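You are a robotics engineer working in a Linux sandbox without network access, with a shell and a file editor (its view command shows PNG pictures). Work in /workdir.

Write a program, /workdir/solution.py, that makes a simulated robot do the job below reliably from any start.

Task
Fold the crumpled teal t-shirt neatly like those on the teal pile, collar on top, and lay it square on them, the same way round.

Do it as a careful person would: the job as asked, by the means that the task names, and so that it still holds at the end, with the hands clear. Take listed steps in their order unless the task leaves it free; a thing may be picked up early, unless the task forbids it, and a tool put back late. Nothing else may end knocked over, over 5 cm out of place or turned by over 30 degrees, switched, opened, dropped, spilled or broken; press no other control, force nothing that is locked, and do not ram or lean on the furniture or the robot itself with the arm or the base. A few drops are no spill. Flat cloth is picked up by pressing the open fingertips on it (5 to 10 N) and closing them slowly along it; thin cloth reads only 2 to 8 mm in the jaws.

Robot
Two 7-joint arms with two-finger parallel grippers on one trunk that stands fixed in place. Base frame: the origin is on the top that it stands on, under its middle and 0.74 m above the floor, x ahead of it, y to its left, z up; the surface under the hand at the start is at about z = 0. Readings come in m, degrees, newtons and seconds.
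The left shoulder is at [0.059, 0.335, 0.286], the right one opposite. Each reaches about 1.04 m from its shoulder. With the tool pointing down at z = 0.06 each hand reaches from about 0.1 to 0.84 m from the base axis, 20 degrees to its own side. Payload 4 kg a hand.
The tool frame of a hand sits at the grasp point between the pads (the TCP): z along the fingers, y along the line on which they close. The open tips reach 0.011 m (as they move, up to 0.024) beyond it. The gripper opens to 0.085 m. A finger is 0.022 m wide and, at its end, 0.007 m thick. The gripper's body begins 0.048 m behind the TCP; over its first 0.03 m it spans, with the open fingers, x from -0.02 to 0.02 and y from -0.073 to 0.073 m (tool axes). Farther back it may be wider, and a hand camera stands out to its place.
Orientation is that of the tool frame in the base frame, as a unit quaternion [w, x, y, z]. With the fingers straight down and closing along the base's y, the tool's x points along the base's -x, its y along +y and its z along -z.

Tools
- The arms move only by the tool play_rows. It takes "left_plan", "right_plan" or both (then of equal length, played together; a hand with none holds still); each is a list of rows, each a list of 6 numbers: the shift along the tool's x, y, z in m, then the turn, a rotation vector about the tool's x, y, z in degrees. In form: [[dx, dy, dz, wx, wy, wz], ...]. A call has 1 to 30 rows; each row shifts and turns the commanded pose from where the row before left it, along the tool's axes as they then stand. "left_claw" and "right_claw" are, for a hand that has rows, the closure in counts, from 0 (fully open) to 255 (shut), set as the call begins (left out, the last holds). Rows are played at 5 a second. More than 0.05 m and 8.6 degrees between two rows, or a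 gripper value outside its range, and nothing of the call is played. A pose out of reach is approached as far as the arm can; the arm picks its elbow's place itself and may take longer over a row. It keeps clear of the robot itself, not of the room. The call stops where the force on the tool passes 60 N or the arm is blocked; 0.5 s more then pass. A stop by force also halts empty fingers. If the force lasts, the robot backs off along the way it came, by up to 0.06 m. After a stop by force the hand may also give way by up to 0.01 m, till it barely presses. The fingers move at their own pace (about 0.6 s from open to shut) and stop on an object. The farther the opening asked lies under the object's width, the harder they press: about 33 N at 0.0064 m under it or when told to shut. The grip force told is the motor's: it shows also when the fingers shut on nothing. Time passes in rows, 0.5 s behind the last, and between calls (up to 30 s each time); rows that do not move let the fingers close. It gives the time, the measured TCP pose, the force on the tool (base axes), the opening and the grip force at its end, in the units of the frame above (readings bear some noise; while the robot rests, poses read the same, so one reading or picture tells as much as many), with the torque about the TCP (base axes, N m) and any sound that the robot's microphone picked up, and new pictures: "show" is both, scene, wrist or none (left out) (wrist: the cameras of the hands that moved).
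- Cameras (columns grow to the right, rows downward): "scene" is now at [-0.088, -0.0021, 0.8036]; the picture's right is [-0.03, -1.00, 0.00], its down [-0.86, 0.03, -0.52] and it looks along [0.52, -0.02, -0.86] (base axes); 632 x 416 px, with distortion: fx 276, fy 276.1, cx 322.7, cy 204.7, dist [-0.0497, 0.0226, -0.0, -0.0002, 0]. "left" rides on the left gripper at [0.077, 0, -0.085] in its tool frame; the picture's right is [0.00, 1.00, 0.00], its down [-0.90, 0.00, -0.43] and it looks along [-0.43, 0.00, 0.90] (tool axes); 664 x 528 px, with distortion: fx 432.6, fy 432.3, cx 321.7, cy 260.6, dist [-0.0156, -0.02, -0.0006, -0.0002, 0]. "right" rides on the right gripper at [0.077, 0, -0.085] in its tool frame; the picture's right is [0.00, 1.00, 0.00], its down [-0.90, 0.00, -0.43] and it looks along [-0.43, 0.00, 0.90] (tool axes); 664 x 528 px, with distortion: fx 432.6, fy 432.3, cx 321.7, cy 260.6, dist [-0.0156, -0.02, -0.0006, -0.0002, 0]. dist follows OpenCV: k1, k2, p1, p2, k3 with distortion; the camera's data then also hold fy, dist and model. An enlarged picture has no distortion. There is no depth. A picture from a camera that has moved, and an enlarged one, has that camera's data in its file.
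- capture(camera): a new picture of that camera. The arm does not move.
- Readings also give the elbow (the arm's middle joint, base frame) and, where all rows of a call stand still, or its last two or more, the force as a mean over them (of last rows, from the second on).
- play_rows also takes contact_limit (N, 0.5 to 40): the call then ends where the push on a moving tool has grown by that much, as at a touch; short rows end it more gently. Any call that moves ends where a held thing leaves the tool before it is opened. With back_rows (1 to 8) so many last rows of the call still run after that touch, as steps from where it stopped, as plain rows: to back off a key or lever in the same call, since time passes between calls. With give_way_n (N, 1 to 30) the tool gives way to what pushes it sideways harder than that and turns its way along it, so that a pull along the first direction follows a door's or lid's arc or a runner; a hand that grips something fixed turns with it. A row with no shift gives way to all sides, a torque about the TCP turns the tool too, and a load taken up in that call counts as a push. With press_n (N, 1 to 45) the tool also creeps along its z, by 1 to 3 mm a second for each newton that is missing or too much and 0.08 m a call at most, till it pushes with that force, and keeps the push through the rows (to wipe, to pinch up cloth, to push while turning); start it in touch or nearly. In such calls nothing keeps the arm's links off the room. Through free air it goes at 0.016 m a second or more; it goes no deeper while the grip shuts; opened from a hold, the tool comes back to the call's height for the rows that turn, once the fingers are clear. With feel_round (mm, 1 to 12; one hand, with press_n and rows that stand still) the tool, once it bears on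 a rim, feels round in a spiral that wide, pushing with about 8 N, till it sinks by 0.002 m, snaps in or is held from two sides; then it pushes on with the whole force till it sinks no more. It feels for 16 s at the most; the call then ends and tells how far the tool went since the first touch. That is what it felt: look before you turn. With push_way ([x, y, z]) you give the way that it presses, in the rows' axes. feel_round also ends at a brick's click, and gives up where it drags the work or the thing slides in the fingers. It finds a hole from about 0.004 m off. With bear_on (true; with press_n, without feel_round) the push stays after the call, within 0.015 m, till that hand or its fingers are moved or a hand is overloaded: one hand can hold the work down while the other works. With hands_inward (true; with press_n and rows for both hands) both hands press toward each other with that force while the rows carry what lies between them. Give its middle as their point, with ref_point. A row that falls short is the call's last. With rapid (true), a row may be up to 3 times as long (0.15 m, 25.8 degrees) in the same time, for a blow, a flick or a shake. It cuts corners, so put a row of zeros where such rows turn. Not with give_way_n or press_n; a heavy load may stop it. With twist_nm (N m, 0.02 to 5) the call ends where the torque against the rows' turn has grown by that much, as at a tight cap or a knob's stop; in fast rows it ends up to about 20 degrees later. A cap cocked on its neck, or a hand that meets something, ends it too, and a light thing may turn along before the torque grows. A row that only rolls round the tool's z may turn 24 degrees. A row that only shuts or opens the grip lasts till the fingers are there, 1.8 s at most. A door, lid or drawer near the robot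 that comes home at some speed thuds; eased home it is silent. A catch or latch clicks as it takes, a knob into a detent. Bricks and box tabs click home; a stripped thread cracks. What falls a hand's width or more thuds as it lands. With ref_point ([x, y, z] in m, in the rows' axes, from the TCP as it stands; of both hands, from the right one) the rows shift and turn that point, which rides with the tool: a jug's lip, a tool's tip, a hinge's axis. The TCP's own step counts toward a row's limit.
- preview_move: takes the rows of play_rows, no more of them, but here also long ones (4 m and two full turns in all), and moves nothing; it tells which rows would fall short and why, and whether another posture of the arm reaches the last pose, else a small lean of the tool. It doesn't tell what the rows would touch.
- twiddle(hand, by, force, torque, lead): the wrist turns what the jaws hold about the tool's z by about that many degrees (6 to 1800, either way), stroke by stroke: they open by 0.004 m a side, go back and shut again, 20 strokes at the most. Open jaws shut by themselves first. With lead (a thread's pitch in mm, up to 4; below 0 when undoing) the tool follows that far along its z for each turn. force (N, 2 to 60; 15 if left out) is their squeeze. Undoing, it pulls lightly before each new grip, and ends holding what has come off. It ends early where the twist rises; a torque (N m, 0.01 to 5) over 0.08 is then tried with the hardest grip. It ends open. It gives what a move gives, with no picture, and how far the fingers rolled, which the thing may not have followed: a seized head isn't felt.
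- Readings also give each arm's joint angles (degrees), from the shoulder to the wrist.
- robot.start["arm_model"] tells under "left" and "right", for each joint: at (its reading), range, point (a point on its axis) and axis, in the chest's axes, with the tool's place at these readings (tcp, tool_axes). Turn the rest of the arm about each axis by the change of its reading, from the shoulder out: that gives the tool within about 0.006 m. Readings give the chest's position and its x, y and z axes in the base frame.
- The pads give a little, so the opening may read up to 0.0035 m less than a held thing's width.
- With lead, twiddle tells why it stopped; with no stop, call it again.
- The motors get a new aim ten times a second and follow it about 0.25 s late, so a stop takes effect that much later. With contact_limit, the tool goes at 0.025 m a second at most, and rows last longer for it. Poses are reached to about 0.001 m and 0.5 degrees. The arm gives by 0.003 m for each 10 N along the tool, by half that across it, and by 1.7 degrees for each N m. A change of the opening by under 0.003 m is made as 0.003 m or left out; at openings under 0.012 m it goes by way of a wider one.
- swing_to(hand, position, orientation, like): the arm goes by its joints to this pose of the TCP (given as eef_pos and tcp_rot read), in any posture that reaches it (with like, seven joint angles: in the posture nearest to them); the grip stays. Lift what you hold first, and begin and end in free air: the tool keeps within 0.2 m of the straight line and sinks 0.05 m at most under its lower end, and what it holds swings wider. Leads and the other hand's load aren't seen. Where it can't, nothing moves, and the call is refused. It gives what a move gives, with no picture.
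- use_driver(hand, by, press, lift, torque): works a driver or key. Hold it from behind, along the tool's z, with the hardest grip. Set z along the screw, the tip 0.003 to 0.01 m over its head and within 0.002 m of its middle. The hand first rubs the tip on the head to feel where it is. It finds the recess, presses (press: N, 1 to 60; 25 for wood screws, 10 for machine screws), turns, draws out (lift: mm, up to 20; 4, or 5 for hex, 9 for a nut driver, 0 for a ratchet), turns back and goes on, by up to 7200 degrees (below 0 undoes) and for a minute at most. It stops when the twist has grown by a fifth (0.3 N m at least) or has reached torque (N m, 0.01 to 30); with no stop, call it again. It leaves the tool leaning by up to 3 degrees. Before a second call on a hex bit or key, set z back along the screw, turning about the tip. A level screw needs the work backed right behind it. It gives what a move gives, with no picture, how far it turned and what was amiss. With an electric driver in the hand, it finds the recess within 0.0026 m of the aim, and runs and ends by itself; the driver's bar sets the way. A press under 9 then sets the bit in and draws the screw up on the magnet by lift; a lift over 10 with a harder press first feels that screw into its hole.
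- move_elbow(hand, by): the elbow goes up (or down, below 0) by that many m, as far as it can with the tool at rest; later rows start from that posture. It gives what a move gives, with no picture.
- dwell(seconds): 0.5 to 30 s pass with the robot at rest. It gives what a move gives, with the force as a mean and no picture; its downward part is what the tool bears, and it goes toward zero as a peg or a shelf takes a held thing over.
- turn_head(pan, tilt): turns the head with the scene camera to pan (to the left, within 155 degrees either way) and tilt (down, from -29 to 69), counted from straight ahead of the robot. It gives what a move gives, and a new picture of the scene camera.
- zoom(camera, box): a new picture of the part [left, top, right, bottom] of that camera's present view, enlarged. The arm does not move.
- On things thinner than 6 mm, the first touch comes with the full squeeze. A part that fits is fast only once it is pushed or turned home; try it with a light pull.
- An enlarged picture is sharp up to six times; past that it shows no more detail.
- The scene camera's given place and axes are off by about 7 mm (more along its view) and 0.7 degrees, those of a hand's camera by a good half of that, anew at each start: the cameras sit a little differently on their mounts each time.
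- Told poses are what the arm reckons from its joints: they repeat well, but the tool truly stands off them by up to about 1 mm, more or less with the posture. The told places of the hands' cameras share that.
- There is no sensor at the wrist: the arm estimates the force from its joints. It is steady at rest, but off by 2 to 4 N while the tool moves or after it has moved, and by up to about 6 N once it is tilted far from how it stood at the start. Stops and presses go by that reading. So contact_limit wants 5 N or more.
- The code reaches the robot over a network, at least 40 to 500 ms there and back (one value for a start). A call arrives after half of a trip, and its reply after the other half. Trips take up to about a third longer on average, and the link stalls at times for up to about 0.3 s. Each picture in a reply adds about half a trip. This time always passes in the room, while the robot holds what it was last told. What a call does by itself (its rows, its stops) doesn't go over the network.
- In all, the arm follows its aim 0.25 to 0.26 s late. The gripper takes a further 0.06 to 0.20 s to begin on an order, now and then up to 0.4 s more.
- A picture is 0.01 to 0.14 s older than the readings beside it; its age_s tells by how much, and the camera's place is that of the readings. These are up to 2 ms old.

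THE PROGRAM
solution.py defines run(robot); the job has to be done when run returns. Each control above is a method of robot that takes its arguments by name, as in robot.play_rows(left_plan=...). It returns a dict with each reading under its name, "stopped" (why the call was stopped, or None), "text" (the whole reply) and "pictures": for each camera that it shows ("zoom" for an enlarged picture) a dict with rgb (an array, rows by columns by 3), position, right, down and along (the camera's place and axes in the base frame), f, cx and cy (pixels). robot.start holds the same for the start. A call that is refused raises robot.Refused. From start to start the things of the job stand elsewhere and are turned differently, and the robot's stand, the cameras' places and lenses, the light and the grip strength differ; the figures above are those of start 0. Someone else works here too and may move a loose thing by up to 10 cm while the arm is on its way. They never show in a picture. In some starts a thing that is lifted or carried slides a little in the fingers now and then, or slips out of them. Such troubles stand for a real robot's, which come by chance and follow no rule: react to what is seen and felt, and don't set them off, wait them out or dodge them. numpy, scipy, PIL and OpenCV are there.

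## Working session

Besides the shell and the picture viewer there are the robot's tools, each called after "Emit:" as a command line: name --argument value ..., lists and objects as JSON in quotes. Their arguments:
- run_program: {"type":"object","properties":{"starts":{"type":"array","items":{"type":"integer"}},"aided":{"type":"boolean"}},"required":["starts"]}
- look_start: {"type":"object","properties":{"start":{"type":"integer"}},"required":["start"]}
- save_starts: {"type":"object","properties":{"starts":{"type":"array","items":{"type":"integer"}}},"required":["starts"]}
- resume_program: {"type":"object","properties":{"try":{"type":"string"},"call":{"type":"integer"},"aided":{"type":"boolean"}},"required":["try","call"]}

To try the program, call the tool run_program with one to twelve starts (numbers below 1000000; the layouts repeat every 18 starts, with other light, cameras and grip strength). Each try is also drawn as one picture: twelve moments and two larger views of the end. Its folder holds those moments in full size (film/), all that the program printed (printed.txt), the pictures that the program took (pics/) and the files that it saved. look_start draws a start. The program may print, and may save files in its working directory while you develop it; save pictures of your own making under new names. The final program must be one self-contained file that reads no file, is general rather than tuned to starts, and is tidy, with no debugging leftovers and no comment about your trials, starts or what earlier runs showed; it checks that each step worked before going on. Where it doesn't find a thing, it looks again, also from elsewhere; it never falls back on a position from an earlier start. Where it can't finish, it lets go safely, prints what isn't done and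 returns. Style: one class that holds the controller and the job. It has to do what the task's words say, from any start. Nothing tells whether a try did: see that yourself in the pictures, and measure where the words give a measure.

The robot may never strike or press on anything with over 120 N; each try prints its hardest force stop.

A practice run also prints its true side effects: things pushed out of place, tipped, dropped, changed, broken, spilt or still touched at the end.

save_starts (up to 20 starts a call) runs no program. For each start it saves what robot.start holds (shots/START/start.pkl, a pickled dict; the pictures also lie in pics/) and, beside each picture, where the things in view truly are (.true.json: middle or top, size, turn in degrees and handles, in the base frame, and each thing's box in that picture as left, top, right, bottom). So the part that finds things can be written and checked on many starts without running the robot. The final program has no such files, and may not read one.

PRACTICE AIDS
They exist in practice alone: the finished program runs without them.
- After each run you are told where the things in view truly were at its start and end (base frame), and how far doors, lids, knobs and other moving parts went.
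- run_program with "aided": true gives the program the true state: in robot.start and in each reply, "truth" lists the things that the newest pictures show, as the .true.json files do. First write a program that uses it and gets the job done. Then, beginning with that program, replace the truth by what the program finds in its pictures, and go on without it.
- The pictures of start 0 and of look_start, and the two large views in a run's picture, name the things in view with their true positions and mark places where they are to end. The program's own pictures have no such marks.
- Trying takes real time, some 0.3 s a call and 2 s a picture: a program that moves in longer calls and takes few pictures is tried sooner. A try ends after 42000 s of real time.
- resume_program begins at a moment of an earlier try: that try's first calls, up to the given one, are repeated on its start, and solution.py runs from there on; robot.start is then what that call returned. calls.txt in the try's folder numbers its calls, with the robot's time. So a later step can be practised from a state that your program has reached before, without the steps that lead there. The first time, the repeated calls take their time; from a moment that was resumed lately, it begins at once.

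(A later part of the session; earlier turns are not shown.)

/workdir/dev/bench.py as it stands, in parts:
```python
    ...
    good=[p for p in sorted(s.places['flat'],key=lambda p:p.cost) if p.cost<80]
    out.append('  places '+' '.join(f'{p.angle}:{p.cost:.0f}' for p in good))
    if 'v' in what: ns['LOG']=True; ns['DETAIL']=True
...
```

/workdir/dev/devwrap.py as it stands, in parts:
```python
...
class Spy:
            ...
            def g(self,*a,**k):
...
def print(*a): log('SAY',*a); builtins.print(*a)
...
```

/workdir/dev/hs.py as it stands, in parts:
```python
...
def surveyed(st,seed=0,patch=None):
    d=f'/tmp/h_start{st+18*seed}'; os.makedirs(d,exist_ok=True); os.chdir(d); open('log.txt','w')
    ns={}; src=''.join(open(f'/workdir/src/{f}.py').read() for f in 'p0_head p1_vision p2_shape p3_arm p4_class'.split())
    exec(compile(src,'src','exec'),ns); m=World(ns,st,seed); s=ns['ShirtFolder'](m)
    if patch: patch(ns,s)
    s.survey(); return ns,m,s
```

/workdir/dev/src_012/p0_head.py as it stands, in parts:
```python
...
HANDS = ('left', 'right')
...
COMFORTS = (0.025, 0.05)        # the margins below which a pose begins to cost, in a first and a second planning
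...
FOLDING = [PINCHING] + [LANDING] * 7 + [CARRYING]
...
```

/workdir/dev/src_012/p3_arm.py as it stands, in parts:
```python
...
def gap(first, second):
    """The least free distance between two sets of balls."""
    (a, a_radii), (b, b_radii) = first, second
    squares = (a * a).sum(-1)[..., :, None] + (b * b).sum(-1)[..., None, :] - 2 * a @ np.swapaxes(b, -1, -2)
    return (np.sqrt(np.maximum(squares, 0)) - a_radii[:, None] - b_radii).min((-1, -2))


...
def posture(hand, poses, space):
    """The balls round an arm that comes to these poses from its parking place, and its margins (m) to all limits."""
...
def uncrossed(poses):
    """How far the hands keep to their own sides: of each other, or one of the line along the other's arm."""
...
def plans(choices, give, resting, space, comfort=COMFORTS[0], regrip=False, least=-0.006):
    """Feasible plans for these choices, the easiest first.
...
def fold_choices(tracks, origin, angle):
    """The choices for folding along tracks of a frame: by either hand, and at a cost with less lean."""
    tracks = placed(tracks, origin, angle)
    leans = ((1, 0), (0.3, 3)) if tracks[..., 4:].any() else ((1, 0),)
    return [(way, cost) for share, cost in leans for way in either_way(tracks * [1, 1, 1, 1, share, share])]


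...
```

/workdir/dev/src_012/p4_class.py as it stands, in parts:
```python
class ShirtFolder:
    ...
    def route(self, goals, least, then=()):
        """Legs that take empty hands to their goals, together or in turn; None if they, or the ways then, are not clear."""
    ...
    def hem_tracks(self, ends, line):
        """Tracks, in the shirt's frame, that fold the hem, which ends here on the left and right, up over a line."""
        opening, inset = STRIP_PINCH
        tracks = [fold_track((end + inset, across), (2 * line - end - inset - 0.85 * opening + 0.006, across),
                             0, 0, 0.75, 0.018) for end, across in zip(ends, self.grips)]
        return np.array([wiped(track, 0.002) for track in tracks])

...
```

```bash
cd /workdir/dev; cat hs.py; echo ------; cat h1.py; echo ------; cat ed.py; echo ------; cat mk.sh mall.sh; echo -----; cat e12.py; echo ------; cat devwrap.py; echo -----; cat t_sq.py; nproc
```

```text
"""harness: a surveyed ShirtFolder in the mock world"""
import os,sys,time,numpy as np,pickle
from mock2 import World
def surveyed(st,seed=0,patch=None):
    d=f'/tmp/h_start{st+18*seed}'; os.makedirs(d,exist_ok=True); os.chdir(d); open('log.txt','w')
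    ns={}; src=''.join(open(f'/workdir/src/{f}.py').read() for f in 'p0_head p1_vision p2_shape p3_arm p4_class'.split())
    exec(compile(src,'src','exec'),ns); m=World(ns,st,seed); s=ns['ShirtFolder'](m)
    if patch: patch(ns,s)
    s.survey(); return ns,m,s
------
from hs import *
st=int(sys.argv[1]); angles=eval(sys.argv[2])
def patch(ns,s): s.folding_cost=lambda *a:0
ns,m,s=surveyed(st,0,patch); globals().update({k:v for k,v in ns.items() if not k.startswith('__')})
sides={side:[(-0.02,0.162),(0.315,0.24)] for side in(1,-1)}
L=LEAST_MARGINS[:1]
def c(p): return f'{p.cost:4.0f}' if p else '   -'
for pl in sorted(s.places['flat'],key=lambda p:p.angle):
  if pl.angle not in angles: continue
  for d in ([0,0],[.03,0],[-.03,0],[0,.03],[0,-.03]):
    o,a=pl.origin+d,pl.angle; line=.425-s.pile.length
    fp=np.array([[-0.015, 0.16], [0.12, 0.16], [0.23, 0.2], [0.3, 0.235], [0.38, 0.14],[0.41, 0.05]]); fp=np.vstack([fp,fp*[1,-1]])
    room=sample(s.room,spot(fp,o,a)).min()
    R=[s.approach(fold_choices(t,o,a),FOLDING,L) for t in [s.hem_tracks([-.03,-.03],line)]+[s.side_tracks(p,q,[s.width/2]*2) for q,p in sides.items()]]
    R.append(s.approach(s.pile_choices(spot([line,0],o,a),a,s.pile.length,[0,0]),PILING,L))
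    lifts=s.hem_lifts(None,spot([[-0.02,0.16],[-0.02,-0.16]],o,a)); lay=[]
    R+=[s.approach(lifts[k:k+1],LIFTING,L) for k in(0,1)]
    for side in(1,-1):
        hang={h:np.r_[s.hub+[0,SIDE[h]*.13],.465,90,0,0] for h in HANDS}
        keep=s.places['flat']; s.places['flat']=[SimpleNamespace(origin=o,angle=a,cost=0)]; w=[w for w in s.lay_ways(hang,'flat',side) if w.cost==0][0]; s.places['flat']=keep
        R.append(s.approach([({h:np.vstack([hang[h],w.tracks[h]]) for h in HANDS},0)],[CARRYING]+LAYING,L))
    print(f'{a:5d} {o.round(2)} quick={pl.cost:.0f} room={room:.3f} hem,L,R,pile,gripA,gripB,lay+,lay-:',*map(c,R),flush=True)
------
def sub(f,a,b):
    f='/workdir/'+f if '/' in f else '/workdir/src/'+f
    s=open(f).read(); assert s.count(a)==1,(f,a[:60],s.count(a)); open(f,'w').write(s.replace(a,b))
def between(f,a,z,b):
    f='/workdir/'+f if '/' in f else '/workdir/src/'+f
    s=open(f).read(); assert s.count(a)==1,(f,a[:60],s.count(a)); i=s.index(a); j=s.index(z,i); open(f,'w').write(s[:i]+b+s[j:])
H,V,S,A,C='p0_head.py','p1_vision.py','p2_shape.py','p3_arm.py','p4_class.py'
------
#!/bin/bash
cd /workdir; cat src/p0_head.py src/p1_vision.py src/p2_shape.py src/p3_arm.py src/p4_class.py > solution.py; for f in "$@"; do cat dev/$f >> solution.py; done; python3 -m py_compile solution.py; date
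#!/bin/bash
k=$1; shift; L=${@:-0 1 2 3 4 5 6 7 8 9 10 11 12 13 14 15 16 17}
echo $L | tr ' ' '\n' | OMP_NUM_THREADS=1 OPENBLAS_NUM_THREADS=1 xargs -P2 -I{} sh -c "timeout 400 python3 mock2.py $k {} > /tmp/o{}.txt 2>&1"
for l in $L; do grep -v 'The shirt lies' /tmp/o$l.txt | sed -e "s/('line'.*('flat'/ flat/" -e "s/('half'.*('put'/ put/" | tail -6 | cut -c1-260; echo "   notclear $(grep -c 'not clear' /tmp/m_start$((l+18*k))/log.txt)"; done
-----
def run(robot):
    R=Spy(robot); R.max_t=470; R.max_wall=8400; s=ShirtFolder(R); k=start_no()//18
    s.V=dict(swing=(0.03,0.045)[k%2],low=0.016)
    square=s.lies_square
    def sq(top): r=square(top); log('   SQUARE',r,R.truth); s.story.append('OK' if r else 'REJECT'); s.zoom_round(s.pile.centre,0.2); return True
    s.lies_square=sq
    log(s.V)
    try: s.work()
    finally: builtins.print(' '.join(getattr(s,'story',[])),R.t)
------


import time, os, re, builtins, pickle, traceback
np.set_printoptions(precision=3, suppress=True, linewidth=200)
_log=open('log.txt','a',buffering=1)
def log(*a): builtins.print(*a,file=_log)
def start_no(): return int(re.findall(r'start(\d+)',os.getcwd())[-1])
class Spy:
    max_calls=300; max_wall=6300; max_t=360
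    def __init__(s,robot): s.r=robot; s.start=robot.start; s.Refused=robot.Refused; s.n=0; s.t0=time.time(); s.truth=None; s.piles=None; s.t=0
    def __getattr__(s,name):
        def call(**k):
            if s.n>s.max_calls or time.time()-s.t0>s.max_wall or s.t>s.max_t: log('GUARD'); builtins.print('GUARD',s.n,s.t); raise SystemExit
            r=getattr(s.r,name)(**k); s.n+=1; s.t=r.get('t',s.t)
            if name=='play_rows':
                hs=[h for h in HANDS if h+'_plan' in k]
                log(f"{s.n} t={r['t']} w={time.time()-s.t0:.0f} n={len(k[hs[0]+'_plan'])} {str(r['stopped'] or '')[:60]}",*[f"{h[0]}: {read_pose(r,h,0)[:3]} {read_pose(r,h,0)[3:].round()} F{np.array(r[h+'_wrist_force']).round()} o={r[h+'_opening']} e{np.round(r[h+'_elbow'],2)} j{np.round(r[h+'_joint angles']).astype(int)}" for h in hs])
                for ln in r['text'].split('\n'):
                    if 'reach' in ln or 'sound' in ln or 'heard' in ln: log('     !',ln[:200])
            else: log(s.n,name,k)
            T=r.get('truth') or []
            for t in T:
                if 'own_corners' in t: s.truth=t
            s.piles=[t for t in T if 'folded' in t['name'] and 'own_corners' not in t] or s.piles
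            return r
        return call
def traced(cls):
    for name in 'survey draw_out take_far_tip spread_by_cuff spread_by_hem front_faces_robot fold_on fold_side fold_hem put_on_pile check_pile take_off_pile let_go has_moved pile_has_moved measure_pile find_shirt is_clear seen_from_above'.split():
        def wrap(f,name=name):
            def g(self,*a,**k):
                if name not in('has_moved','pile_has_moved','find_shirt','front_faces_robot','measure_pile','fold_on','is_clear','seen_from_above'): log('==',name,*[round(float(v),3) for v in a if isinstance(v,(int,float))],*(np.round(a[2],3) if name=='fold_side' else [])); self.story=getattr(self,'story',[])+[name.split('_')[-1]]
                if name=='fold_on':
                    F=a[0]; at=np.array([.03,.1,.2,.3,.37]) if F.length>.3 else np.array([.02,.06,.1,.14,.18]); n=neck_in(F)
                    log(f'   rough {self.roughness_of(F):.2f} lays {self.lays} {self.flat_lays}\n   FRAME o={F.origin} a={F.angle:.1f} L={F.length:.3f} W={F.width:.3f} neck={n[0]:.3f} res={n[1]*1000:.1f} left={(1000*profile(F,(0,1),at)).round()} right={(1000*profile(F,(0,-1),at)).round()} out={[round(1000*(flank(F,q)[1].max()-np.median(flank(F,q)[1]))) for q in(1,-1)]} drop={(1000*(F.length-profile(F,(1,0),n[0]+np.array([.08,-.08])))).round()}')
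                r=f(self,*a,**k)
                if name=='find_shirt':
                    t=self.robot.truth or {}
                    log(f'   LOOK {self.robot.n} at={r.centre.round(3).tolist()} area={r.area:.3f} print={r.printed:.4f}',{k:np.array(t[k])[...,:2].tolist() if k!='lies_open' and k!='top_z' else t[k] for k in('own_corners','neck','lies_open','top_z') if k in t})
                elif name=='measure_pile' and r: log('   pile',{k:np.round(v,3).tolist() for k,v in vars(self.pile).items() if k!='corners'},[(p['centre'],p.get('yaw')) for p in self.robot.piles or []])
                elif name=='seen_from_above': log(f'   SCENE o={a[0].origin} a={a[0].angle:.1f} L={a[0].length:.3f} W={a[0].width:.3f}','kept' if r is a[0] else '')
                elif name=='survey': pickle.dump(self.mounts,open('mounts.pkl','wb')); log('   hub',self.hub,*[f'\n   {k}: '+' '.join(f'{p.origin.round(2)}{p.angle}:{p.cost:.1f}' for p in sorted(v,key=lambda p:p.cost)[:16 if k=='flat' else 5]) for k,v in self.places.items()])
                elif name=='check_pile': log('   END',r,self.robot.truth)
                elif name=='is_clear':
                    if not r and not QUIET: log('   not clear',a[1],why())
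                elif name=='front_faces_robot' or (name.endswith('moved') and r) or (name=='fold_on' and not r): log('  ',name,r)
                return r
            return g
        setattr(cls,name,wrap(getattr(cls,name)))
traced(ShirtFolder)
def print(*a): log('SAY',*a); builtins.print(*a)
_followed=followed; _eased=eased; LAST={}
_jf=joint_frames
def followed(hand,poses,*a):
    b,m=_followed(hand,poses,*a); LAST[hand]=(b,m,poses); LAST['args',hand]=a; return b,m
def which_joint(h,i):
    global joint_frames
    seen=[]
    def jf(model,angles): seen.append(angles); return _jf(model,angles)
    joint_frames=jf; a=LAST['args',h]; _followed(h,LAST[h][2][:i+1],*a); joint_frames=_jf
    lo,hi=np.transpose(a[1]['range']); q=seen[-1]; j=np.minimum(q-lo,hi-q).argmin(); return f'J{j+1}{q.round().astype(int).tolist()}'
def why():
    out=[]
    for h in HANDS:
        b,m,P=LAST[h]
        for k,n in enumerate('trunk table space pile joint miss'.split()):
            if m[:,k].min()<0: i=m[:,k].argmin(); out.append(f'{h[0]}.{n}={m[i,k]:.3f}@{i}/{len(P)}{P[i].round(2)}'+(which_joint(h,i) if n=='joint' and DETAIL else ''))
    g=gap(LAST['left'][0],LAST['right'][0])-0.004; i=g.argmin()
    if g[i]<0: out.append(f'gap={g[i]:.3f}@{i}/{len(g)}{LAST["left"][2][i].round(2)}{LAST["right"][2][i].round(2)}')
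    return ' '.join(out)
def eased(w,g,space,c):
    r=_eased(w,g,space,c); LAST['eased']=r,space; return r
_plans=plans
def plans(*a,**k):
    f=_plans(*a,**k)
    if not f and not QUIET:
        (P,c,m),space=LAST['eased']; j=m.min(1).argmax(); i=m[j].argmin(); N='trunk table space pile far near bend twist back sway'.split()
        log('   no plan',m[j].round(3),*[f'{h[0]}{P[h][j,i].round(2)} {N[posture(h,P[h][j,i],space)[1].argmin()]}={posture(h,P[h][j,i],space)[1].min():.3f}' for h in HANDS])
    return f
DETAIL=False; QUIET=False; _fc=ShirtFolder.folding_cost
def fc(self,*a):
    global QUIET
    QUIET=True; r=_fc(self,*a); QUIET=False
    if len(a)<5: log('   folding cost',r)
    return r
ShirtFolder.folding_cost=fc
-----
import sys,re,glob,pickle
from vis import *
exec(open('/workdir/src/p4_class.py').read())
run=sys.argv[1]; ims=[]; names=[]
for d in sorted(glob.glob(f'/workdir/runs/{run}_start*')):
    st=d.split('start')[-1]
    M=pickle.load(open(d+'/mounts.pkl','rb')); n={'left':0,'right':0}; step=''; pile=None
    F={h:sorted(glob.glob(d+f'/pics/*_{h}.png'),key=lambda f:int(f.split('/')[-1].split('_')[0])) for h in n}
    for h in n: F[h]=[f for f in F[h] if not f.split('/')[-1].startswith('000')]
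    for ln in open(d+'/log.txt'):
        if ln.startswith('== '): step=ln[3:].strip()
        if ln.startswith('   pile {'): pile=eval(ln[8:ln.index('}')+1])
        m=re.match(r"\d+ capture {'camera': '(left|right)'",ln)
        if m:
            n[m[1]]+=1
            if step in('check_pile',):
                p=remounted(load(F[m[1]][n[m[1]]-1]),M[m[1]]); z=pile['top']+0.014; im=top_view(p,z)
                P=min(cloth_patches(im),key=lambda q:distance(cell_points(np.argwhere(q).mean(0)),pile['centre'])); S=shape_of(P,im)
                pl=SimpleNamespace(**{k:np.array(v) for k,v in pile.items()})
                ok=ShirtFolder.lies_square(SimpleNamespace(pile=pl),S)
                edge,size=spot(S.edge-pl.origin,0,-pl.angle),np.array([pl.length,pl.width]); fr=SimpleNamespace(edge=edge,length=edge[:,0].max())
                print(st,ok,'beyond',(abs(edge-[pl.length/2,0])-size/2).max().round(3),'size',(np.ptp(edge,axis=0)-size).round(3),'stick',[round(flank(fr,q)[1].max()-np.median(flank(fr,q)[1]),3) for q in(1,-1)],'mark',spot(S.marks.mean(0)-pl.mark,0,-pl.angle).round(3),'printed',round(S.printed/pl.printed,2))
                ims.append(cv2.resize(crop(im,np.array(pile['centre']),.16),(400,400),interpolation=cv2.INTER_CUBIC)); names.append(f'{st} {ok}')
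sheet(ims,4,names)
2
```

```bash
cd /workdir/dev; cat mock2.py; ls /workdir; ls /workdir/runs 2>/dev/null | tail -30
```

```text
import numpy as np, pickle, cv2, sys, os, time
from scipy.spatial.transform import Rotation as Rot
from mock import Mock
PILES={0:(.332,.443,91),1:(.332,.343,91),2:(.232,.543,91),3:(.282,.293,91),4:(.168,-.643,-89),5:(.332,.243,91),6:(.282,.543,91),7:(.282,.393,91),8:(.282,.393,91),9:(.332,.343,91),10:(.282,.393,91),11:(.332,.443,91),12:(.282,.443,91),13:(.548,.361,46),14:(.282,.393,91),15:(.332,.143,91),16:(.282,.393,91),17:(.168,-.543,-89)}
HEAPS=[(.361,.02),(.345,-.022),(.241,.077),(.266,-.137),(.225,-.24),(.341,-.166),(.295,.105),(.246,.003),(.29,-.053),(.305,-.02),(.236,.018),(.383,.029),(.22,.022),(.182,.077),(.296,-.034),(.306,-.278),(.305,-.042),(.154,-.154)]
def hd(a): return np.array([np.cos(np.radians(a)),np.sin(np.radians(a))])
def fr(P,o,a): P=np.array(P,float); return o+P[...,:1]*hd(a)+P[...,1:]*hd(a+90)
def mir(P): return np.vstack([P,(np.array(P)*[1,-1])[::-1]])
SH=dict(heap=[(-.085,.105),(-.09,-.03),(-.03,-.085),(0,-.125),(.05,-.085),(.105,-.05),(.09,.02),(.07,.08),(-.02,.09)],
 line=[(-.01,.02),(.40,.13),(.47,.07),(.42,-.01),(.46,-.06),(.42,-.11),(-.01,-.02)],
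 diag=[(-.03,.24),(.115,.06),(.145,.095),(.24,.06),(.215,-.04),(.16,-.145),(.01,-.22),(-.06,-.21)],
 sleeves=mir([(-.05,.0),(0,.24),(.04,.155),(.28,.155)]),
 flat=mir([(-.014,0.),(-.014,.155),(.236,.155),(.225,.19),(.30,.2),(.345,.19),(.375,.137),(.414,.052),(.399,.025),(.394,0)]),
 shrugged=mir([(-.014,0.),(-.014,.155),(.236,.155),(.235,.175),(.325,.175),(.385,.098),(.414,.052),(.399,.025),(.394,0)]),
 out=mir([(-.014,0.),(-.014,.155),(.236,.155),(.22,.19),(.30,.238),(.375,.137),(.414,.052),(.399,.025),(.394,0)]))
PK=mir([(0,0),(0,.094),(.205,.094),(.228,.052),(.213,.025),(.21,0)])
class World(Mock):
    def __init__(s,ns,start,seed=0):
        Mock.__init__(s,ns,start,None); s.script=s; s.rng=np.random.default_rng(seed*100+start)
        px,py,yaw=PILES[start]; s.ta=yaw-91; s.tc=fr([-.135,-.29],np.array([px,py]),s.ta)
        s.walls=[(fr([-.375,0],s.tc,s.ta),hd(s.ta)),(fr([0,-.92],s.tc,s.ta),hd(s.ta+90))]; s.down=True
        s.pa=yaw+90; s.po=np.array([px,py])-.114*hd(s.pa)
        s.state='heap'; s.polys=[fr(SH['heap'],np.array(HEAPS[start]),s.rng.uniform(-60,60))]; s.marks=[]
        n=cv2.GaussianBlur(s.rng.normal(size=(1000,1000)).astype(np.float32),(0,0),2); s.tex=1+0.06*n/n.std()
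        s.err={c:np.r_[s.rng.normal(size=3)*.004,s.rng.normal(size=3)*.006] for c in('scene','left','right')}
        s.pan=0; s.held={}; s.trace=[]; s.face=None; s.events=[]; s.onpile=None
    def cam(s,c):
        if c=='scene':
            d=dict(s.start['pictures']['scene']); Rz=Rot.from_euler('z',s.pan,degrees=True).as_matrix()
            d.update(position=np.array([-.0916,0,.8]),right=Rz@[0,-1,0],down=Rz@[-.882,0,-.4713],along=Rz@[.4713,0,-.882]); shp=(416,632)
        else:
            d=dict(s.start['pictures'][c]); p,R=s.P[c]
            d.update(position=p+R@[.077,0,-.085],right=R@[0,1,0],down=R@[-.9022,0,-.4314],along=R@[-.4314,0,.9022]); shp=(528,664)
        d['dist']=np.zeros(5); d['fy']=d['f']; return d,shp
    def picture(s,m,c):
        name='scene' if c=='zoom' else c; d,shp=s.cam(name)
        if c=='zoom':
            l,t,r,b=s.box; assert r>l and b>t; k=min(632/(r-l),415/(b-t)); d.update(f=d['f']*k,fy=d['f']*k,cx=316-((l+r)/2-d['cx'])*k,cy=207-((t+b)/2-d['cy'])*k)
        T=s.ns['remounted'](d,s.err[name]); v,u=np.mgrid[:shp[0],:shp[1]]
        ray=((u-d['cx'])/d['f'])[...,None]*T['right']+((v-d['cy'])/d['f'])[...,None]*T['down']+T['along']
        P=(T['position']-ray*T['position'][2]/np.minimum(ray[...,2:],-1e-3))[...,:2]-s.tc
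        a,b=P@hd(s.ta),P@hd(s.ta+90); on=(abs(a)<.375)&(abs(b)<.75)
        t=cv2.remap(s.tex,(500+a/.0016).astype(np.float32),(500+b/.0016).astype(np.float32),cv2.INTER_LINEAR)
        im=np.where(on[...,None],t[...,None]*[200,168,118],[140,85,62]).clip(1,255).astype(np.uint8)
        F=(T['position']-ray*(T['position'][2]+.74)/np.minimum(ray[...,2:],-1e-3))[...,:2]
        for o,n_ in s.walls: im[~on&((F-o)@n_<0)]=(125,135,95)
        def poly(P,z,col):
            P=np.asarray(P); q=s.ns['project'](T,P if P.shape[1]==3 else np.c_[P,np.full(len(P),z)])
            if q.min()>-5000: cv2.fillPoly(im,[np.rint(q*8).astype(np.int32)],col,cv2.LINE_AA,3)
        ring=0.015*np.array([hd(a) for a in range(0,360,30)])
        def cherries(o,a,z):
            for b in(.017,-.017): poly(fr([.06,b],o,a)+ring,z,(215,75,65))
        poly(fr(PK,s.po,s.pa),.01,(50,110,110)); poly(fr(PK,s.po,s.pa),.034,(60,125,125)); cherries(s.po,s.pa,.042)
        for P in s.polys: poly(P,{'packet':.015,'strip':.008}.get(s.state,.004),(60,125,125))
        if s.onpile: poly(fr(PK,*s.onpile),.055,(60,125,125)); cherries(*s.onpile,.065)
        if s.state=='hang' and s.face:
            Q=s.poses(); m=(Q['left'][:3]+Q['right'][:3])/2
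            poly(m+[[0,.1,-.02],[0,-.1,-.02],[0,-.1,-.3],[0,.1,-.3]],0,(60,125,125)); poly(m+[0,0,-.2]+np.c_[0*ring[:,0],ring*[2,1]],0,(215,75,65))
        if s.state=='flat' and not s.down: cherries(s.polys[0].mean(0),0,.004)
        poly([(-.1,.03),(.06,.03),(.06,-.03),(-.1,-.03)],.115,(30,30,32))
        d['rgb']=im; return d
    def zoom(s,camera,box): s.box=box; return s.reply(['zoom'])
    def turn_head(s,pan,tilt): s.pan=pan; return Mock.turn_head(s,pan,tilt)
    def poses(s):
        Q=Mock.poses(s)
        if getattr(s,'held',None): s.trace.append(Q)
        return Q
    def play_rows(s,**k):
        Q=s.poses(); gone=[]
        for h in('left','right'):
            c=k.get(h+'_claw')
            if c==255 and h not in s.held:
                s.held[h]=Q[h].copy()
                d=max(cv2.pointPolygonTest((P*1000).astype(np.float32),tuple(Q[h][:2]*1000),True) for P in s.polys) if s.polys else 0
                if d<3 or d>30: print('   pinch depth',h,round(d),s.state)
            elif c is not None and c<255 and h in s.held: gone.append(h)
        if gone: s.release(gone,Q)
        r=Mock.play_rows(s,**k); Q=s.poses()
        if s.held and min(Q[h][2] for h in s.held)>.3 and s.state not in('hang','packet'):
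            s.before=s.state; s.face=s.rng.random()<.5
            if len(s.held)==2 and s.state in('sleeves','flat','out') and s.rng.random()<.8:
                a,b=s.held['left'][:2],s.held['right'][:2]; s.face=(((a+b)/2-s.polys[0].mean(0))@s.ns['left_of'](a-b)>0)==s.down
            s.state='hang'; s.polys=[]
        if len(s.held)==1 and not gone and s.state!='line' and s.state!='packet':
            h,=s.held
            if Q[h][2]<.04 and max(q[h][2] for q in s.trace)>.35:
                s.state='line'; s.polys=[fr(SH['line'],Q[h][:2],s.drag([h])+s.rng.normal()*4)]; s.events.append(('line',h,Q[h].round(2).tolist(),round(s.drag([h]))))
        return r
    def drag(s,hs):
        M=np.array([np.mean([q[h][:3] for h in hs],0) for q in s.trace]); k=np.flatnonzero(M[:,2]>.2)[-1]; v=M[k]-M[-1]
        return np.degrees(np.arctan2(v[1],v[0]))
    def release(s,hs,Q):
        was=dict(s.held)
        for h in hs: del s.held[h]
        if s.state=='hang':
            o=np.mean([Q[h][:2] for h in hs],0); a=s.drag(hs)
            s.state={'line':'diag','diag':'sleeves'}.get(s.before,'flat' if max(q['left'][2] for q in s.trace)>.44 else 'sleeves'); P=np.array(SH[s.state])*[1,s.rng.choice([1,-1])]
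            s.at=(o+s.rng.normal(size=2)*.006,a+s.rng.normal()*2.5); s.polys=[fr(P,*s.at)]; s.events.append((s.state,o.round(2).tolist(),round(a)))
            s.down=((Q['left'][:2]-Q['right'][:2])@hd(a+90)>0)==s.face
            if not s.down: s.events.append('UP')
        elif s.state=='packet':
            br=lambda W:s.ns['bearing'](W['left'][:2]-W['right'][:2]); s.polys=[]; a=s.fa+180+br(Q)-br(was); s.onpile=((Q['left'][:2]+Q['right'][:2])/2-.023*hd(a),a); s.state='done'
            M=np.array([np.linspace(q['left'][:3],q['right'][:3],5)*1.0 for q in s.trace]); M=M[M[:,0,2]>.2]; M=M[:,2:3]+(M-M[:,2:3])*1.33; B=s.ns['TRUNK_BALLS']; B=B[B[:,2]<.33]
            cl=(np.linalg.norm(M[...,None,:2]-B[:,:2],axis=-1)-B[:,3]).min()
            s.events.append(('put',(s.onpile[0]-s.po).round(3).tolist(),round((a-s.pa+180)%360-180),'cloth',round(float(cl),3),*[(was[h][3:].round().astype(int).tolist(),Q[h][3:].round().astype(int).tolist()) for h in hs]))
        elif s.state in('flat','shrugged') and min((was[h][:2]-s.at[0])@hd(s.at[1]) for h in hs)>.2:
            s.state={'flat':'shrugged','shrugged':'out'}[s.state]; s.polys=[fr(SH[s.state],*s.at)]; s.events.append(s.state)
        elif s.state in('flat','out','half','strip'):
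            A=np.mean([was[h][:2] for h in hs],0); B=np.mean([Q[h][:2] for h in hs],0); m=(A+B)/2; n=(A-B)/np.linalg.norm(A-B); m=m-0.0135*n; out=[]
            for P in s.polys:
                for sg in(-1,1):
                    d=sg*(P-m)@n; R=[]
                    for i in range(len(P)):
                        j=(i+1)%len(P)
                        if d[i]>=0: R.append(P[i])
                        if d[i]*d[j]<0: R.append(P[i]+(P[j]-P[i])*d[i]/(d[i]-d[j]))
                    if len(R)>2: R=np.array(R); out.append(R if sg<0 else R-2*((R-m)@n)[:,None]*n)
            s.polys=out; s.state={'flat':'half','out':'half','half':'strip','strip':'packet'}[s.state]; s.fa=np.degrees(np.arctan2(-n[1],-n[0]))
            s.events.append((s.state,*[(h[0],was[h][3:].round().tolist(),Q[h][3:].round().tolist()) for h in hs]))
        if not s.held: s.trace=[]
if __name__=='__main__':
    for st in map(int,sys.argv[2:]):
        d=f'/tmp/m_start{st+18*int(sys.argv[1])}'; os.makedirs(d,exist_ok=True); os.chdir(d); open('log.txt','w')
        ns={}; exec(compile(open('/workdir/solution.py').read(),'/workdir/solution.py','exec'),ns); m=World(ns,st,int(sys.argv[1])); t=time.time(); print('== layout',st)
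        ns['run'](m); print('  end',m.state,f't={m.t:.0f} calls={m.calls} cpu={time.time()-t:.0f} wall={m.minwall:.3f} gap={m.mingap:.3f} swings={m.swings}',*m.events,sep=' ')
__pycache__
dev
pics
runs
shots
solution.py
src
start0
010_start458
010_start462
010_start470
010_start473
010_start482
010_start484
011_start490
011_start493
011_start517
011_start522
011_start524
011_start537
011_start545
011_start549
011_start564
011_start568
011_start575
011_start579
012_start596
012_start598
012_start600
012_start601
012_start603
012_start609
012_start612
012_start615
012_start617
012_start622
012_start625
012_start629
```

```bash
cd /workdir/dev; cat > h2.py <<'EOF'
from hs import *
st=int(sys.argv[1]); angles=eval(sys.argv[2])
def patch(ns,s): s.folding_cost=lambda *a:0
ns,m,s=surveyed(st,0,patch); globals().update({k:v for k,v in ns.items() if not k.startswith('__')})
np.set_printoptions(precision=3,suppress=True,linewidth=200)
N='trunk table space pile far near bend twist back sway'.split()
for pl in sorted(s.places['flat'],key=lambda p:p.angle):
  if pl.angle not in angles: continue
  o,a=pl.origin,pl.angle; line=.425-s.pile.length
  ch=fold_choices(s.hem_tracks([-.03,-.03],line),o,a)
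  ch=[({h:np.vstack([t[0]+[0,0,.07,0,0,0],t]) for h,t in tr.items()},e) for tr,e in ch]
  print('place',o.round(2),a)
  for comfort in COMFORTS[:1]:
    for p in plans(ch,[FOLDING[0],*FOLDING],s.pose,s.space,comfort,regrip=True,least=-1)[:3]:
      (bl,ml),(br,mr)=(posture(h,p.tracks[h],s.space) for h in HANDS); g=gap(bl,br); u=uncrossed(p.tracks)-.03
      out=[f'{h[0]}.{N[k]}={mm[:,k].min():.3f}@{mm[:,k].argmin()}' for h,mm in zip(HANDS,(ml,mr)) for k in range(10) if mm[:,k].min()<.004]
      print('  ',f'{p.cost:.0f}',p.choice,*out,f'gap={g.min():.3f}@{g.argmin()} unc={u.min():.3f}',[p.tracks[h][1].round(2).tolist() for h in HANDS], 'route',bool(s.route({h:t[0] for h,t in p.tracks.items()},0,then=[p.tracks])))
EOF
(python3 h2.py 15 "range(-180,180,15)" > /tmp/a.txt 2>&1 &  python3 h2.py 13 "range(-180,180,15)" > /tmp/b.txt 2>&1; wait); cut -c1-250 /tmp/a.txt; echo; cut -c1-250 /tmp/b.txt
```

```text
place [ 0.54 -0.24] -180
   7 1 r.trunk=-0.009@9 gap=0.023@9 unc=0.106 [[0.56, -0.17, 0.02, 90.0, -0.0, -4.0], [0.56, -0.3, 0.02, -90.0, 0.0, 0.0]] route False
   7 1 r.trunk=-0.009@9 gap=0.023@0 unc=0.106 [[0.56, -0.17, 0.02, -90.0, 0.0, -12.0], [0.56, -0.3, 0.02, -90.0, -0.0, 12.0]] route False
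   8 1 r.trunk=-0.010@9 gap=0.020@6 unc=0.106 [[0.56, -0.17, 0.02, 90.0, -0.0, -12.0], [0.56, -0.3, 0.02, 90.0, 0.0, 12.0]] route False
place [ 0.52 -0.1 ] -165
   3 1 gap=0.022@6 unc=0.102 [[0.53, -0.03, 0.02, -75.0, 3.11, -11.59], [0.56, -0.16, 0.02, -75.0, -3.11, 11.59]] route True
   4 1 gap=0.025@8 unc=0.102 [[0.53, -0.03, 0.02, 105.0, 0.0, 0.0], [0.56, -0.16, 0.02, -75.0, 0.0, 0.0]] route True
   5 1 gap=0.020@8 unc=0.102 [[0.53, -0.03, 0.02, 105.0, 3.11, -11.59], [0.56, -0.16, 0.02, 105.0, -3.11, 11.59]] route True
place [ 0.5  -0.15] -150
   11 1 l.trunk=-0.024@8 gap=0.023@3 unc=0.088 [[0.48, -0.08, 0.02, -60.0, 6.0, -10.39], [0.55, -0.2, 0.02, -60.0, -6.0, 10.39]] route False
   12 1 l.trunk=-0.024@8 gap=0.025@5 unc=0.088 [[0.48, -0.08, 0.02, -226.0, 10.42, -10.79], [0.55, -0.2, 0.02, -60.0, 0.0, 0.0]] route False
   12 1 l.trunk=-0.026@9 gap=0.022@1 unc=0.088 [[0.48, -0.08, 0.02, -226.0, 10.42, -10.79], [0.55, -0.2, 0.02, 120.0, -4.5, 7.79]] route False
place [ 0.46 -0.1 ] -120
   2 1 gap=0.021@7 unc=0.038 [[0.41, -0.05, 0.02, -30.0, 10.39, -6.0], [0.53, -0.11, 0.02, -30.0, -10.39, 6.0]] route True
   2 1 gap=0.024@5 unc=0.038 [[0.41, -0.05, 0.02, -210.0, 0.0, 0.0], [0.53, -0.11, 0.02, -30.0, 0.0, 0.0]] route True
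   4 1 gap=0.020@7 unc=0.038 [[0.41, -0.05, 0.02, -210.0, 10.39, -6.0], [0.53, -0.11, 0.02, 150.0, -10.39, 6.0]] route True
place [ 0.36 -0.04] -90
   3 0 gap=0.022@1 unc=0.063 [[0.43, -0.02, 0.02, 0.0, 0.0, 0.0], [0.29, -0.02, 0.02, 180.0, 0.0, 0.0]] route True
   3 0 gap=0.021@7 unc=0.063 [[0.43, -0.02, 0.02, 0.0, -12.0, 0.0], [0.29, -0.02, 0.02, 0.0, 12.0, 0.0]] route True
   6 0 gap=0.014@7 unc=0.063 [[0.43, -0.02, 0.02, -180.0, -12.0, -0.0], [0.29, -0.02, 0.02, 180.0, 12.0, -0.0]] route True
place [ 0.28 -0.07] -75
   3 0 gap=0.020@4 unc=0.096 [[0.34, -0.04, 0.02, 15.0, -11.59, -3.11], [0.2, -0.07, 0.02, 8.0, 11.88, 1.67]] route False
   10 0 gap=-0.023@1 unc=0.096 [[0.34, -0.04, 0.02, -153.0, 0.0, 0.0], [0.2, -0.07, 0.02, 27.0, 0.0, 0.0]] route False
   19 0 r.twist=-0.014@0 gap=0.028@4 unc=0.096 [[0.34, -0.04, 0.02, 21.0, 2.8, 1.08], [0.2, -0.07, 0.02, -165.0, -3.11, 11.59]] route False
place [ 0.21 -0.1 ] -60
   4 0 gap=0.019@1 unc=0.106 [[0.26, -0.05, 0.02, 45.0, -11.31, -11.31], [0.14, -0.11, 0.02, 1.0, -9.0, -0.16]] route True
   11 0 gap=-0.023@0 unc=0.106 [[0.26, -0.05, 0.02, -138.0, -2.23, -2.01], [0.14, -0.11, 0.02, 42.0, -2.23, -2.01]] route False
   17 0 r.near=0.002@1 r.twist=-0.019@0 gap=0.022@1 unc=0.106 [[0.26, -0.05, 0.02, 30.0, -2.6, -1.5], [0.14, -0.11, 0.02, -109.0, -8.51, 2.93]] route False
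place [ 0.18 -0.12] -45
   4 0 gap=0.014@1 unc=0.094 [[0.21, -0.06, 0.02, 30.0, -13.86, -8.0], [0.11, -0.16, 0.02, 77.0, -3.37, -14.62]] route False
   12 0 gap=-0.023@1 unc=0.094 [[0.21, -0.06, 0.02, -153.0, -10.69, -5.45], [0.11, -0.16, 0.02, 55.0, -6.88, -9.83]] route False
   18 0 r.twist=-0.033@0 gap=0.021@2 unc=0.094 [[0.21, -0.06, 0.02, 45.0, -8.49, -8.49], [0.11, -0.16, 0.02, -114.0, -11.28, -8.12]] route False
place [ 0.12 -0.07] -30
   4 0 gap=0.010@1 unc=0.088 [[0.14, -0.0, 0.02, 60.0, -8.0, -13.86], [0.07, -0.12, 0.02, 28.0, -10.6, -5.63]] route False
   11 0 gap=-0.023@0 unc=0.088 [[0.14, -0.0, 0.02, -111.0, -5.38, -14.0], [0.07, -0.12, 0.02, 65.0, -5.07, -10.88]] route False
   18 0 r.twist=-0.038@1 gap=0.024@1 unc=0.088 [[0.14, -0.0, 0.02, 60.0, -6.0, -10.39], [0.07, -0.12, 0.02, -94.0, -6.82, -11.55]] route False
place [ 0.15 -0.09] -15
   4 0 gap=0.007@1 unc=0.102 [[0.15, -0.01, 0.02, 63.0, -9.53, -18.71], [0.11, -0.15, 0.02, 93.0, 0.63, -11.98]] route False
   8 0 r.twist=-0.015@1 gap=0.023@2 unc=0.102 [[0.15, -0.01, 0.02, 63.0, -5.45, -10.69], [0.11, -0.15, 0.02, -81.0, -2.07, -12.48]] route False
   11 0 r.near=0.004@0 gap=-0.023@0 unc=0.102 [[0.15, -0.01, 0.02, -88.0, 0.42, -11.99], [0.11, -0.15, 0.02, 90.0, -0.0, -9.0]] route False
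place [ 0.19 -0.15] 0
   6 0 r.twist=-0.006@1 gap=0.016@1 unc=0.106 [[0.17, -0.08, 0.02, 71.0, -4.88, -14.18], [0.17, -0.22, 0.02, -102.0, -5.7, -17.19]] route False
   7 0 gap=-0.004@1 unc=0.106 [[0.17, -0.08, 0.02, 63.0, -9.08, -17.82], [0.17, -0.22, 0.02, 113.0, 10.55, -24.85]] route False
   8 0 r.twist=-0.001@1 gap=0.014@0 unc=0.106 [[0.17, -0.08, 0.02, -105.0, -9.84, -36.71], [0.17, -0.22, 0.02, -102.0, -6.47, -16.0]] route False
place [ 0.29 -0.44] 75
   20 0 l.far=-0.021@0 gap=-0.005@1 unc=0.005 [[0.22, -0.44, 0.02, -195.0, 1.09, -7.54], [0.35, -0.47, 0.02, -15.0, 5.8, -1.55]] route False
   20 1 l.far=-0.016@0 gap=-0.015@0 unc=0.030 [[0.35, -0.47, 0.02, -29.0, 18.08, -16.88], [0.22, -0.44, 0.02, -50.0, -5.42, 11.12]] route False
   21 0 l.far=-0.026@0 gap=-0.015@0 unc=0.005 [[0.22, -0.44, 0.02, -11.0, -1.72, -8.83], [0.35, -0.47, 0.02, -26.0, -10.79, 5.26]] route False
place [ 0.35 -0.4 ] 90
   19 1 l.pile=-0.003@8 l.far=-0.008@0 r.pile=-0.012@8 gap=-0.009@0 unc=0.055 [[0.42, -0.42, 0.02, -18.0, 17.17, -11.89], [0.28, -0.42, 0.02, -36.0, -4.71, 7.13]] route False
   20 1 l.pile=-0.005@8 l.far=0.001@0 r.pile=-0.006@8 gap=0.001@1 unc=0.055 [[0.42, -0.42, 0.02, -21.0, 15.45, -15.57], [0.28, -0.42, 0.02, 153.0, -2.67, 1.36]] route False
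   21 0 l.pile=-0.007@8 r.pile=-0.005@8 gap=0.001@0 unc=-0.030 [[0.28, -0.42, 0.02, -41.0, 11.32, -9.84], [0.42, -0.42, 0.02, 0.0, 8.0, 0.0]] route False
place [ 0.39 -0.4 ] 105
   22 1 l.pile=-0.011@8 l.far=-0.026@1 r.near=0.002@1 gap=0.006@0 unc=0.088 [[0.46, -0.4, 0.02, -3.0, 19.66, -7.04], [0.33, -0.43, 0.02, 201.0, 11.2, 4.3]] route False
   24 1 l.pile=-0.011@8 l.far=-0.033@1 gap=-0.013@1 unc=0.088 [[0.46, -0.4, 0.02, -8.0, 14.02, -8.03], [0.33, -0.43, 0.02, 41.0, 13.58, 11.81]] route False
   30 1 l.pile=-0.011@8 l.far=-0.028@1 r.near=0.002@1 gap=-0.017@0 unc=0.088 [[0.46, -0.4, 0.02, -185.0, 17.41, -7.55], [0.33, -0.43, 0.02, 201.0, 11.2, 4.3]] route False
place [ 0.45 -0.37] 120
   23 1 l.pile=-0.015@8 l.far=-0.038@1 gap=0.016@1 unc=0.105 [[0.52, -0.36, 0.02, -173.0, 15.62, -4.13], [0.4, -0.42, 0.02, -139.0, 18.11, 15.75]] route False
   31 1 l.pile=-0.009@8 l.far=-0.050@1 gap=0.029@1 unc=0.105 [[0.52, -0.36, 0.02, 27.0, 9.43, -5.3], [0.4, -0.42, 0.02, -150.0, 2.6, 1.5]] route False
   33 1 l.pile=-0.008@8 l.far=-0.035@1 gap=0.013@1 unc=0.105 [[0.52, -0.36, 0.02, 30.0, 8.6, -8.89], [0.4, -0.42, 0.02, 13.0, 14.62, 3.37]] route False
place [ 0.52 -0.31] 165
   5 1 gap=0.030@6 unc=0.102 [[0.56, -0.25, 0.02, 78.0, -4.37, -20.54], [0.53, -0.38, 0.02, -105.0, 0.0, 0.0]] route True
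   5 1 gap=0.021@8 unc=0.102 [[0.56, -0.25, 0.02, -102.0, -4.37, -20.54], [0.53, -0.38, 0.02, -105.0, 0.78, 2.9]] route True
   10 1 gap=-0.014@8 unc=0.102 [[0.56, -0.25, 0.02, 78.0, -4.37, -20.54], [0.53, -0.38, 0.02, 75.0, 1.55, 5.8]] route False

place [0.48 0.09] -165
   5 1 l.trunk=-0.006@9 gap=0.032@0 unc=0.102 [[0.48, 0.16, 0.02, 105.0, 0.0, 0.0], [0.51, 0.03, 0.02, -75.0, 0.0, 0.0]] route False
   7 1 l.trunk=-0.012@9 gap=0.016@6 unc=0.102 [[0.48, 0.16, 0.02, -75.0, 3.11, -11.59], [0.51, 0.03, 0.02, -75.0, -3.11, 11.59]] route False
   7 1 l.trunk=-0.004@9 gap=0.018@8 unc=0.102 [[0.48, 0.16, 0.02, 105.0, 3.11, -11.59], [0.51, 0.03, 0.02, 105.0, -3.11, 11.59]] route False
place [0.46 0.15] -150
   9 1 l.trunk=-0.023@9 gap=0.032@4 unc=0.088 [[0.45, 0.22, 0.02, 120.0, 0.0, 0.0], [0.51, 0.1, 0.02, -60.0, 0.0, 0.0]] route False
   11 1 l.trunk=-0.023@9 gap=0.021@5 unc=0.088 [[0.45, 0.22, 0.02, 120.0, 6.0, -10.39], [0.51, 0.1, 0.02, 120.0, -6.0, 10.39]] route False
   12 1 l.trunk=-0.029@9 gap=0.009@8 unc=0.088 [[0.45, 0.22, 0.02, -60.0, 6.0, -10.39], [0.51, 0.1, 0.02, -60.0, -6.0, 10.39]] route False
place [0.44 0.23] -135
   3 1 gap=0.024@9 unc=0.102 [[0.4, 0.29, 0.02, -213.0, 10.06, -6.54], [0.5, 0.19, 0.02, -45.0, 0.0, 0.0]] route False
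   5 1 l.trunk=-0.001@9 gap=0.020@8 unc=0.102 [[0.4, 0.29, 0.02, -45.0, 8.49, -8.49], [0.5, 0.19, 0.02, -45.0, -8.49, 8.49]] route False
   5 1 gap=0.019@6 unc=0.102 [[0.4, 0.29, 0.02, -213.0, 10.06, -6.54], [0.5, 0.19, 0.02, 135.0, -8.49, 8.49]] route False
place [0.29 0.46] -90
   29 1 r.far=-0.032@0 gap=-0.004@0 unc=0.075 [[0.22, 0.48, 0.02, 32.0, -3.5, -5.72], [0.36, 0.48, 0.02, 17.0, 20.32, 15.62]] route False
   36 1 r.far=-0.018@0 gap=-0.028@1 unc=0.075 [[0.22, 0.48, 0.02, 9.0, -7.43, -4.21], [0.36, 0.48, 0.02, 201.0, 17.17, 19.45]] route False
   52 0 r.far=-0.051@0 gap=0.005@1 unc=-0.030 [[0.36, 0.48, 0.02, -6.0, 7.96, -0.84], [0.22, 0.48, 0.02, 183.0, -0.63, 11.98]] route False
place [0.21 0.21] -75
   1 0 gap=0.022@0 unc=0.048 [[0.27, 0.25, 0.02, 15.0, -8.69, -2.33], [0.14, 0.22, 0.02, 192.0, -8.8, -1.87]] route True
   2 0 gap=0.022@8 unc=0.048 [[0.27, 0.25, 0.02, 15.0, -11.59, -3.11], [0.14, 0.22, 0.02, 18.0, 11.41, 3.71]] route True
   2 0 gap=0.022@7 unc=0.048 [[0.27, 0.25, 0.02, -165.0, -11.59, -3.11], [0.14, 0.22, 0.02, 198.0, 11.41, 3.71]] route True
place [0.21 0.24] -60
   1 0 gap=0.022@0 unc=0.059 [[0.26, 0.29, 0.02, 30.0, -10.39, -6.0], [0.14, 0.22, 0.02, 213.0, 5.87, 3.81]] route True
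   1 0 gap=0.024@6 unc=0.059 [[0.26, 0.29, 0.02, 30.0, -10.39, -6.0], [0.14, 0.22, 0.02, 30.0, 10.39, 6.0]] route True
   2 0 gap=0.024@9 unc=0.059 [[0.26, 0.29, 0.02, -150.0, -10.39, -6.0], [0.14, 0.22, 0.02, 210.0, 10.39, 6.0]] route True
place [0.2  0.23] -45
   1 0 gap=0.032@5 unc=0.086 [[0.23, 0.29, 0.02, 42.0, -15.61, -14.05], [0.14, 0.19, 0.02, 225.0, 0.0, 0.0]] route True
   2 0 gap=0.023@0 unc=0.086 [[0.23, 0.29, 0.02, 42.0, -15.61, -14.05], [0.14, 0.19, 0.02, 45.0, 4.24, 4.24]] route True
   2 0 gap=0.024@8 unc=0.086 [[0.23, 0.29, 0.02, -138.0, -15.61, -14.05], [0.14, 0.19, 0.02, 225.0, 2.12, 2.12]] route True
place [0.16 0.03] 30
   9 0 l.pile=-0.023@8 gap=0.016@1 unc=0.088 [[0.11, 0.08, 0.02, -72.0, 0.0, 0.0], [0.18, -0.04, 0.02, -57.0, -10.89, 16.77]] route False
   13 0 l.pile=-0.023@8 gap=-0.023@0 unc=0.088 [[0.11, 0.08, 0.02, -72.0, 0.0, 0.0], [0.18, -0.04, 0.02, 108.0, 0.0, 0.0]] route False
   13 0 l.pile=-0.023@8 l.twist=-0.010@1 gap=0.032@1 unc=0.088 [[0.11, 0.08, 0.02, 87.0, -6.99, 0.37], [0.18, -0.04, 0.02, -60.0, -1.5, 2.6]] route False
place [ 0.2  -0.01] 45
   14 0 l.pile=-0.023@8 r.pile=-0.024@8 gap=0.022@9 unc=0.104 [[0.14, 0.02, 0.02, -40.0, 6.89, -5.79], [0.23, -0.07, 0.02, -45.0, -10.61, 10.61]] route False
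   19 0 l.pile=-0.024@8 r.pile=-0.024@8 gap=-0.023@0 unc=0.104 [[0.14, 0.02, 0.02, -33.0, 0.0, 0.0], [0.23, -0.07, 0.02, 147.0, 0.0, 0.0]] route False
   22 0 l.pile=-0.023@8 r.pile=-0.023@8 gap=0.032@5 unc=0.104 [[0.14, 0.02, 0.02, 108.0, -8.01, -14.17], [0.23, -0.07, 0.02, -45.0, 0.0, 0.0]] route False
place [ 0.25 -0.07] 60
   10 0 l.pile=-0.001@8 r.pile=-0.023@8 gap=0.029@5 unc=0.099 [[0.18, -0.06, 0.02, -222.0, 0.0, 0.0], [0.3, -0.12, 0.02, -30.0, 0.0, 0.0]] route False
   11 0 l.pile=-0.008@8 r.pile=-0.023@8 gap=0.019@8 unc=0.099 [[0.18, -0.06, 0.02, -30.0, 10.39, -6.0], [0.3, -0.12, 0.02, -30.0, -10.39, 6.0]] route False
   11 0 l.pile=0.002@8 r.pile=-0.024@8 gap=0.021@7 unc=0.099 [[0.18, -0.06, 0.02, -231.0, 7.55, -9.33], [0.3, -0.12, 0.02, 150.0, -10.39, 6.0]] route False
place [ 0.22 -0.16] 75
   1 0 gap=0.021@8 unc=0.067 [[0.15, -0.16, 0.02, -195.0, 0.0, 0.0], [0.29, -0.2, 0.02, -15.0, 0.0, 0.0]] route True
   2 0 gap=0.021@7 unc=0.067 [[0.15, -0.16, 0.02, -15.0, 11.59, -3.11], [0.29, -0.2, 0.02, -15.0, -11.59, 3.11]] route False
   3 0 gap=0.020@8 unc=0.067 [[0.15, -0.16, 0.02, -195.0, 11.59, -3.11], [0.29, -0.2, 0.02, 165.0, -11.59, 3.11]] route True
place [ 0.28 -0.14] 90
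   2 0 gap=0.025@6 unc=0.042 [[0.21, -0.16, 0.02, -180.0, 0.0, 0.0], [0.34, -0.16, 0.02, 0.0, 0.0, 0.0]] route True
   3 0 gap=0.017@8 unc=0.042 [[0.21, -0.16, 0.02, 0.0, 12.0, 0.0], [0.34, -0.16, 0.02, 0.0, -12.0, 0.0]] route False
   4 0 gap=0.021@6 unc=0.042 [[0.21, -0.16, 0.02, -180.0, 12.0, 0.0], [0.34, -0.16, 0.02, 180.0, -12.0, 0.0]] route True
place [ 0.31 -0.11] 105
   3 1 gap=0.025@5 unc=0.005 [[0.38, -0.11, 0.02, 15.0, 0.0, 0.0], [0.25, -0.15, 0.02, 195.0, 0.0, 0.0]] route True
   4 1 gap=0.020@1 unc=0.005 [[0.38, -0.11, 0.02, 15.0, -23.18, -6.21], [0.25, -0.15, 0.02, 15.0, 0.0, 0.0]] route True
   4 0 gap=0.024@6 unc=0.014 [[0.25, -0.15, 0.02, -165.0, 1.93, 0.52], [0.38, -0.11, 0.02, 15.0, 0.0, 0.0]] route True
place [0.45 0.05] 135
   10 1 r.trunk=-0.021@9 gap=0.025@5 unc=0.066 [[0.51, 0.09, 0.02, 45.0, 0.0, 0.0], [0.42, -0.01, 0.02, 219.0, 2.33, 1.89]] route False
   10 1 r.trunk=-0.020@9 gap=0.023@8 unc=0.066 [[0.51, 0.09, 0.02, 45.0, -8.49, -8.49], [0.42, -0.01, 0.02, 45.0, 8.49, 8.49]] route False
   11 1 r.trunk=-0.021@9 gap=0.022@9 unc=0.066 [[0.51, 0.09, 0.02, -135.0, -8.49, -8.49], [0.42, -0.01, 0.02, 225.0, 8.49, 8.49]] route False
place [0.51 0.04] 150
   2 1 gap=0.021@7 unc=0.094 [[0.56, 0.09, 0.02, 60.0, -6.0, -10.39], [0.5, -0.03, 0.02, 60.0, 6.0, 10.39]] route True
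   3 1 gap=0.024@8 unc=0.094 [[0.56, 0.09, 0.02, 60.0, 0.0, 0.0], [0.5, -0.03, 0.02, 219.0, 9.33, 7.55]] route True
   3 1 gap=0.020@3 unc=0.094 [[0.56, 0.09, 0.02, -120.0, -6.5, -11.26], [0.5, -0.03, 0.02, 219.0, 9.33, 7.55]] route True
place [0.56 0.08] 165
   2 1 gap=0.023@7 unc=0.102 [[0.6, 0.14, 0.02, 80.0, -1.56, -8.86], [0.56, 0.01, 0.02, 75.0, 3.88, 14.49]] route True
   2 1 gap=0.032@0 unc=0.102 [[0.6, 0.14, 0.02, 75.0, 0.0, 0.0], [0.56, 0.01, 0.02, -105.0, 0.0, 0.0]] route True
   3 1 gap=0.021@7 unc=0.102 [[0.6, 0.14, 0.02, -100.0, -2.08, -11.82], [0.56, 0.01, 0.02, -105.0, 3.11, 11.59]] route True
```

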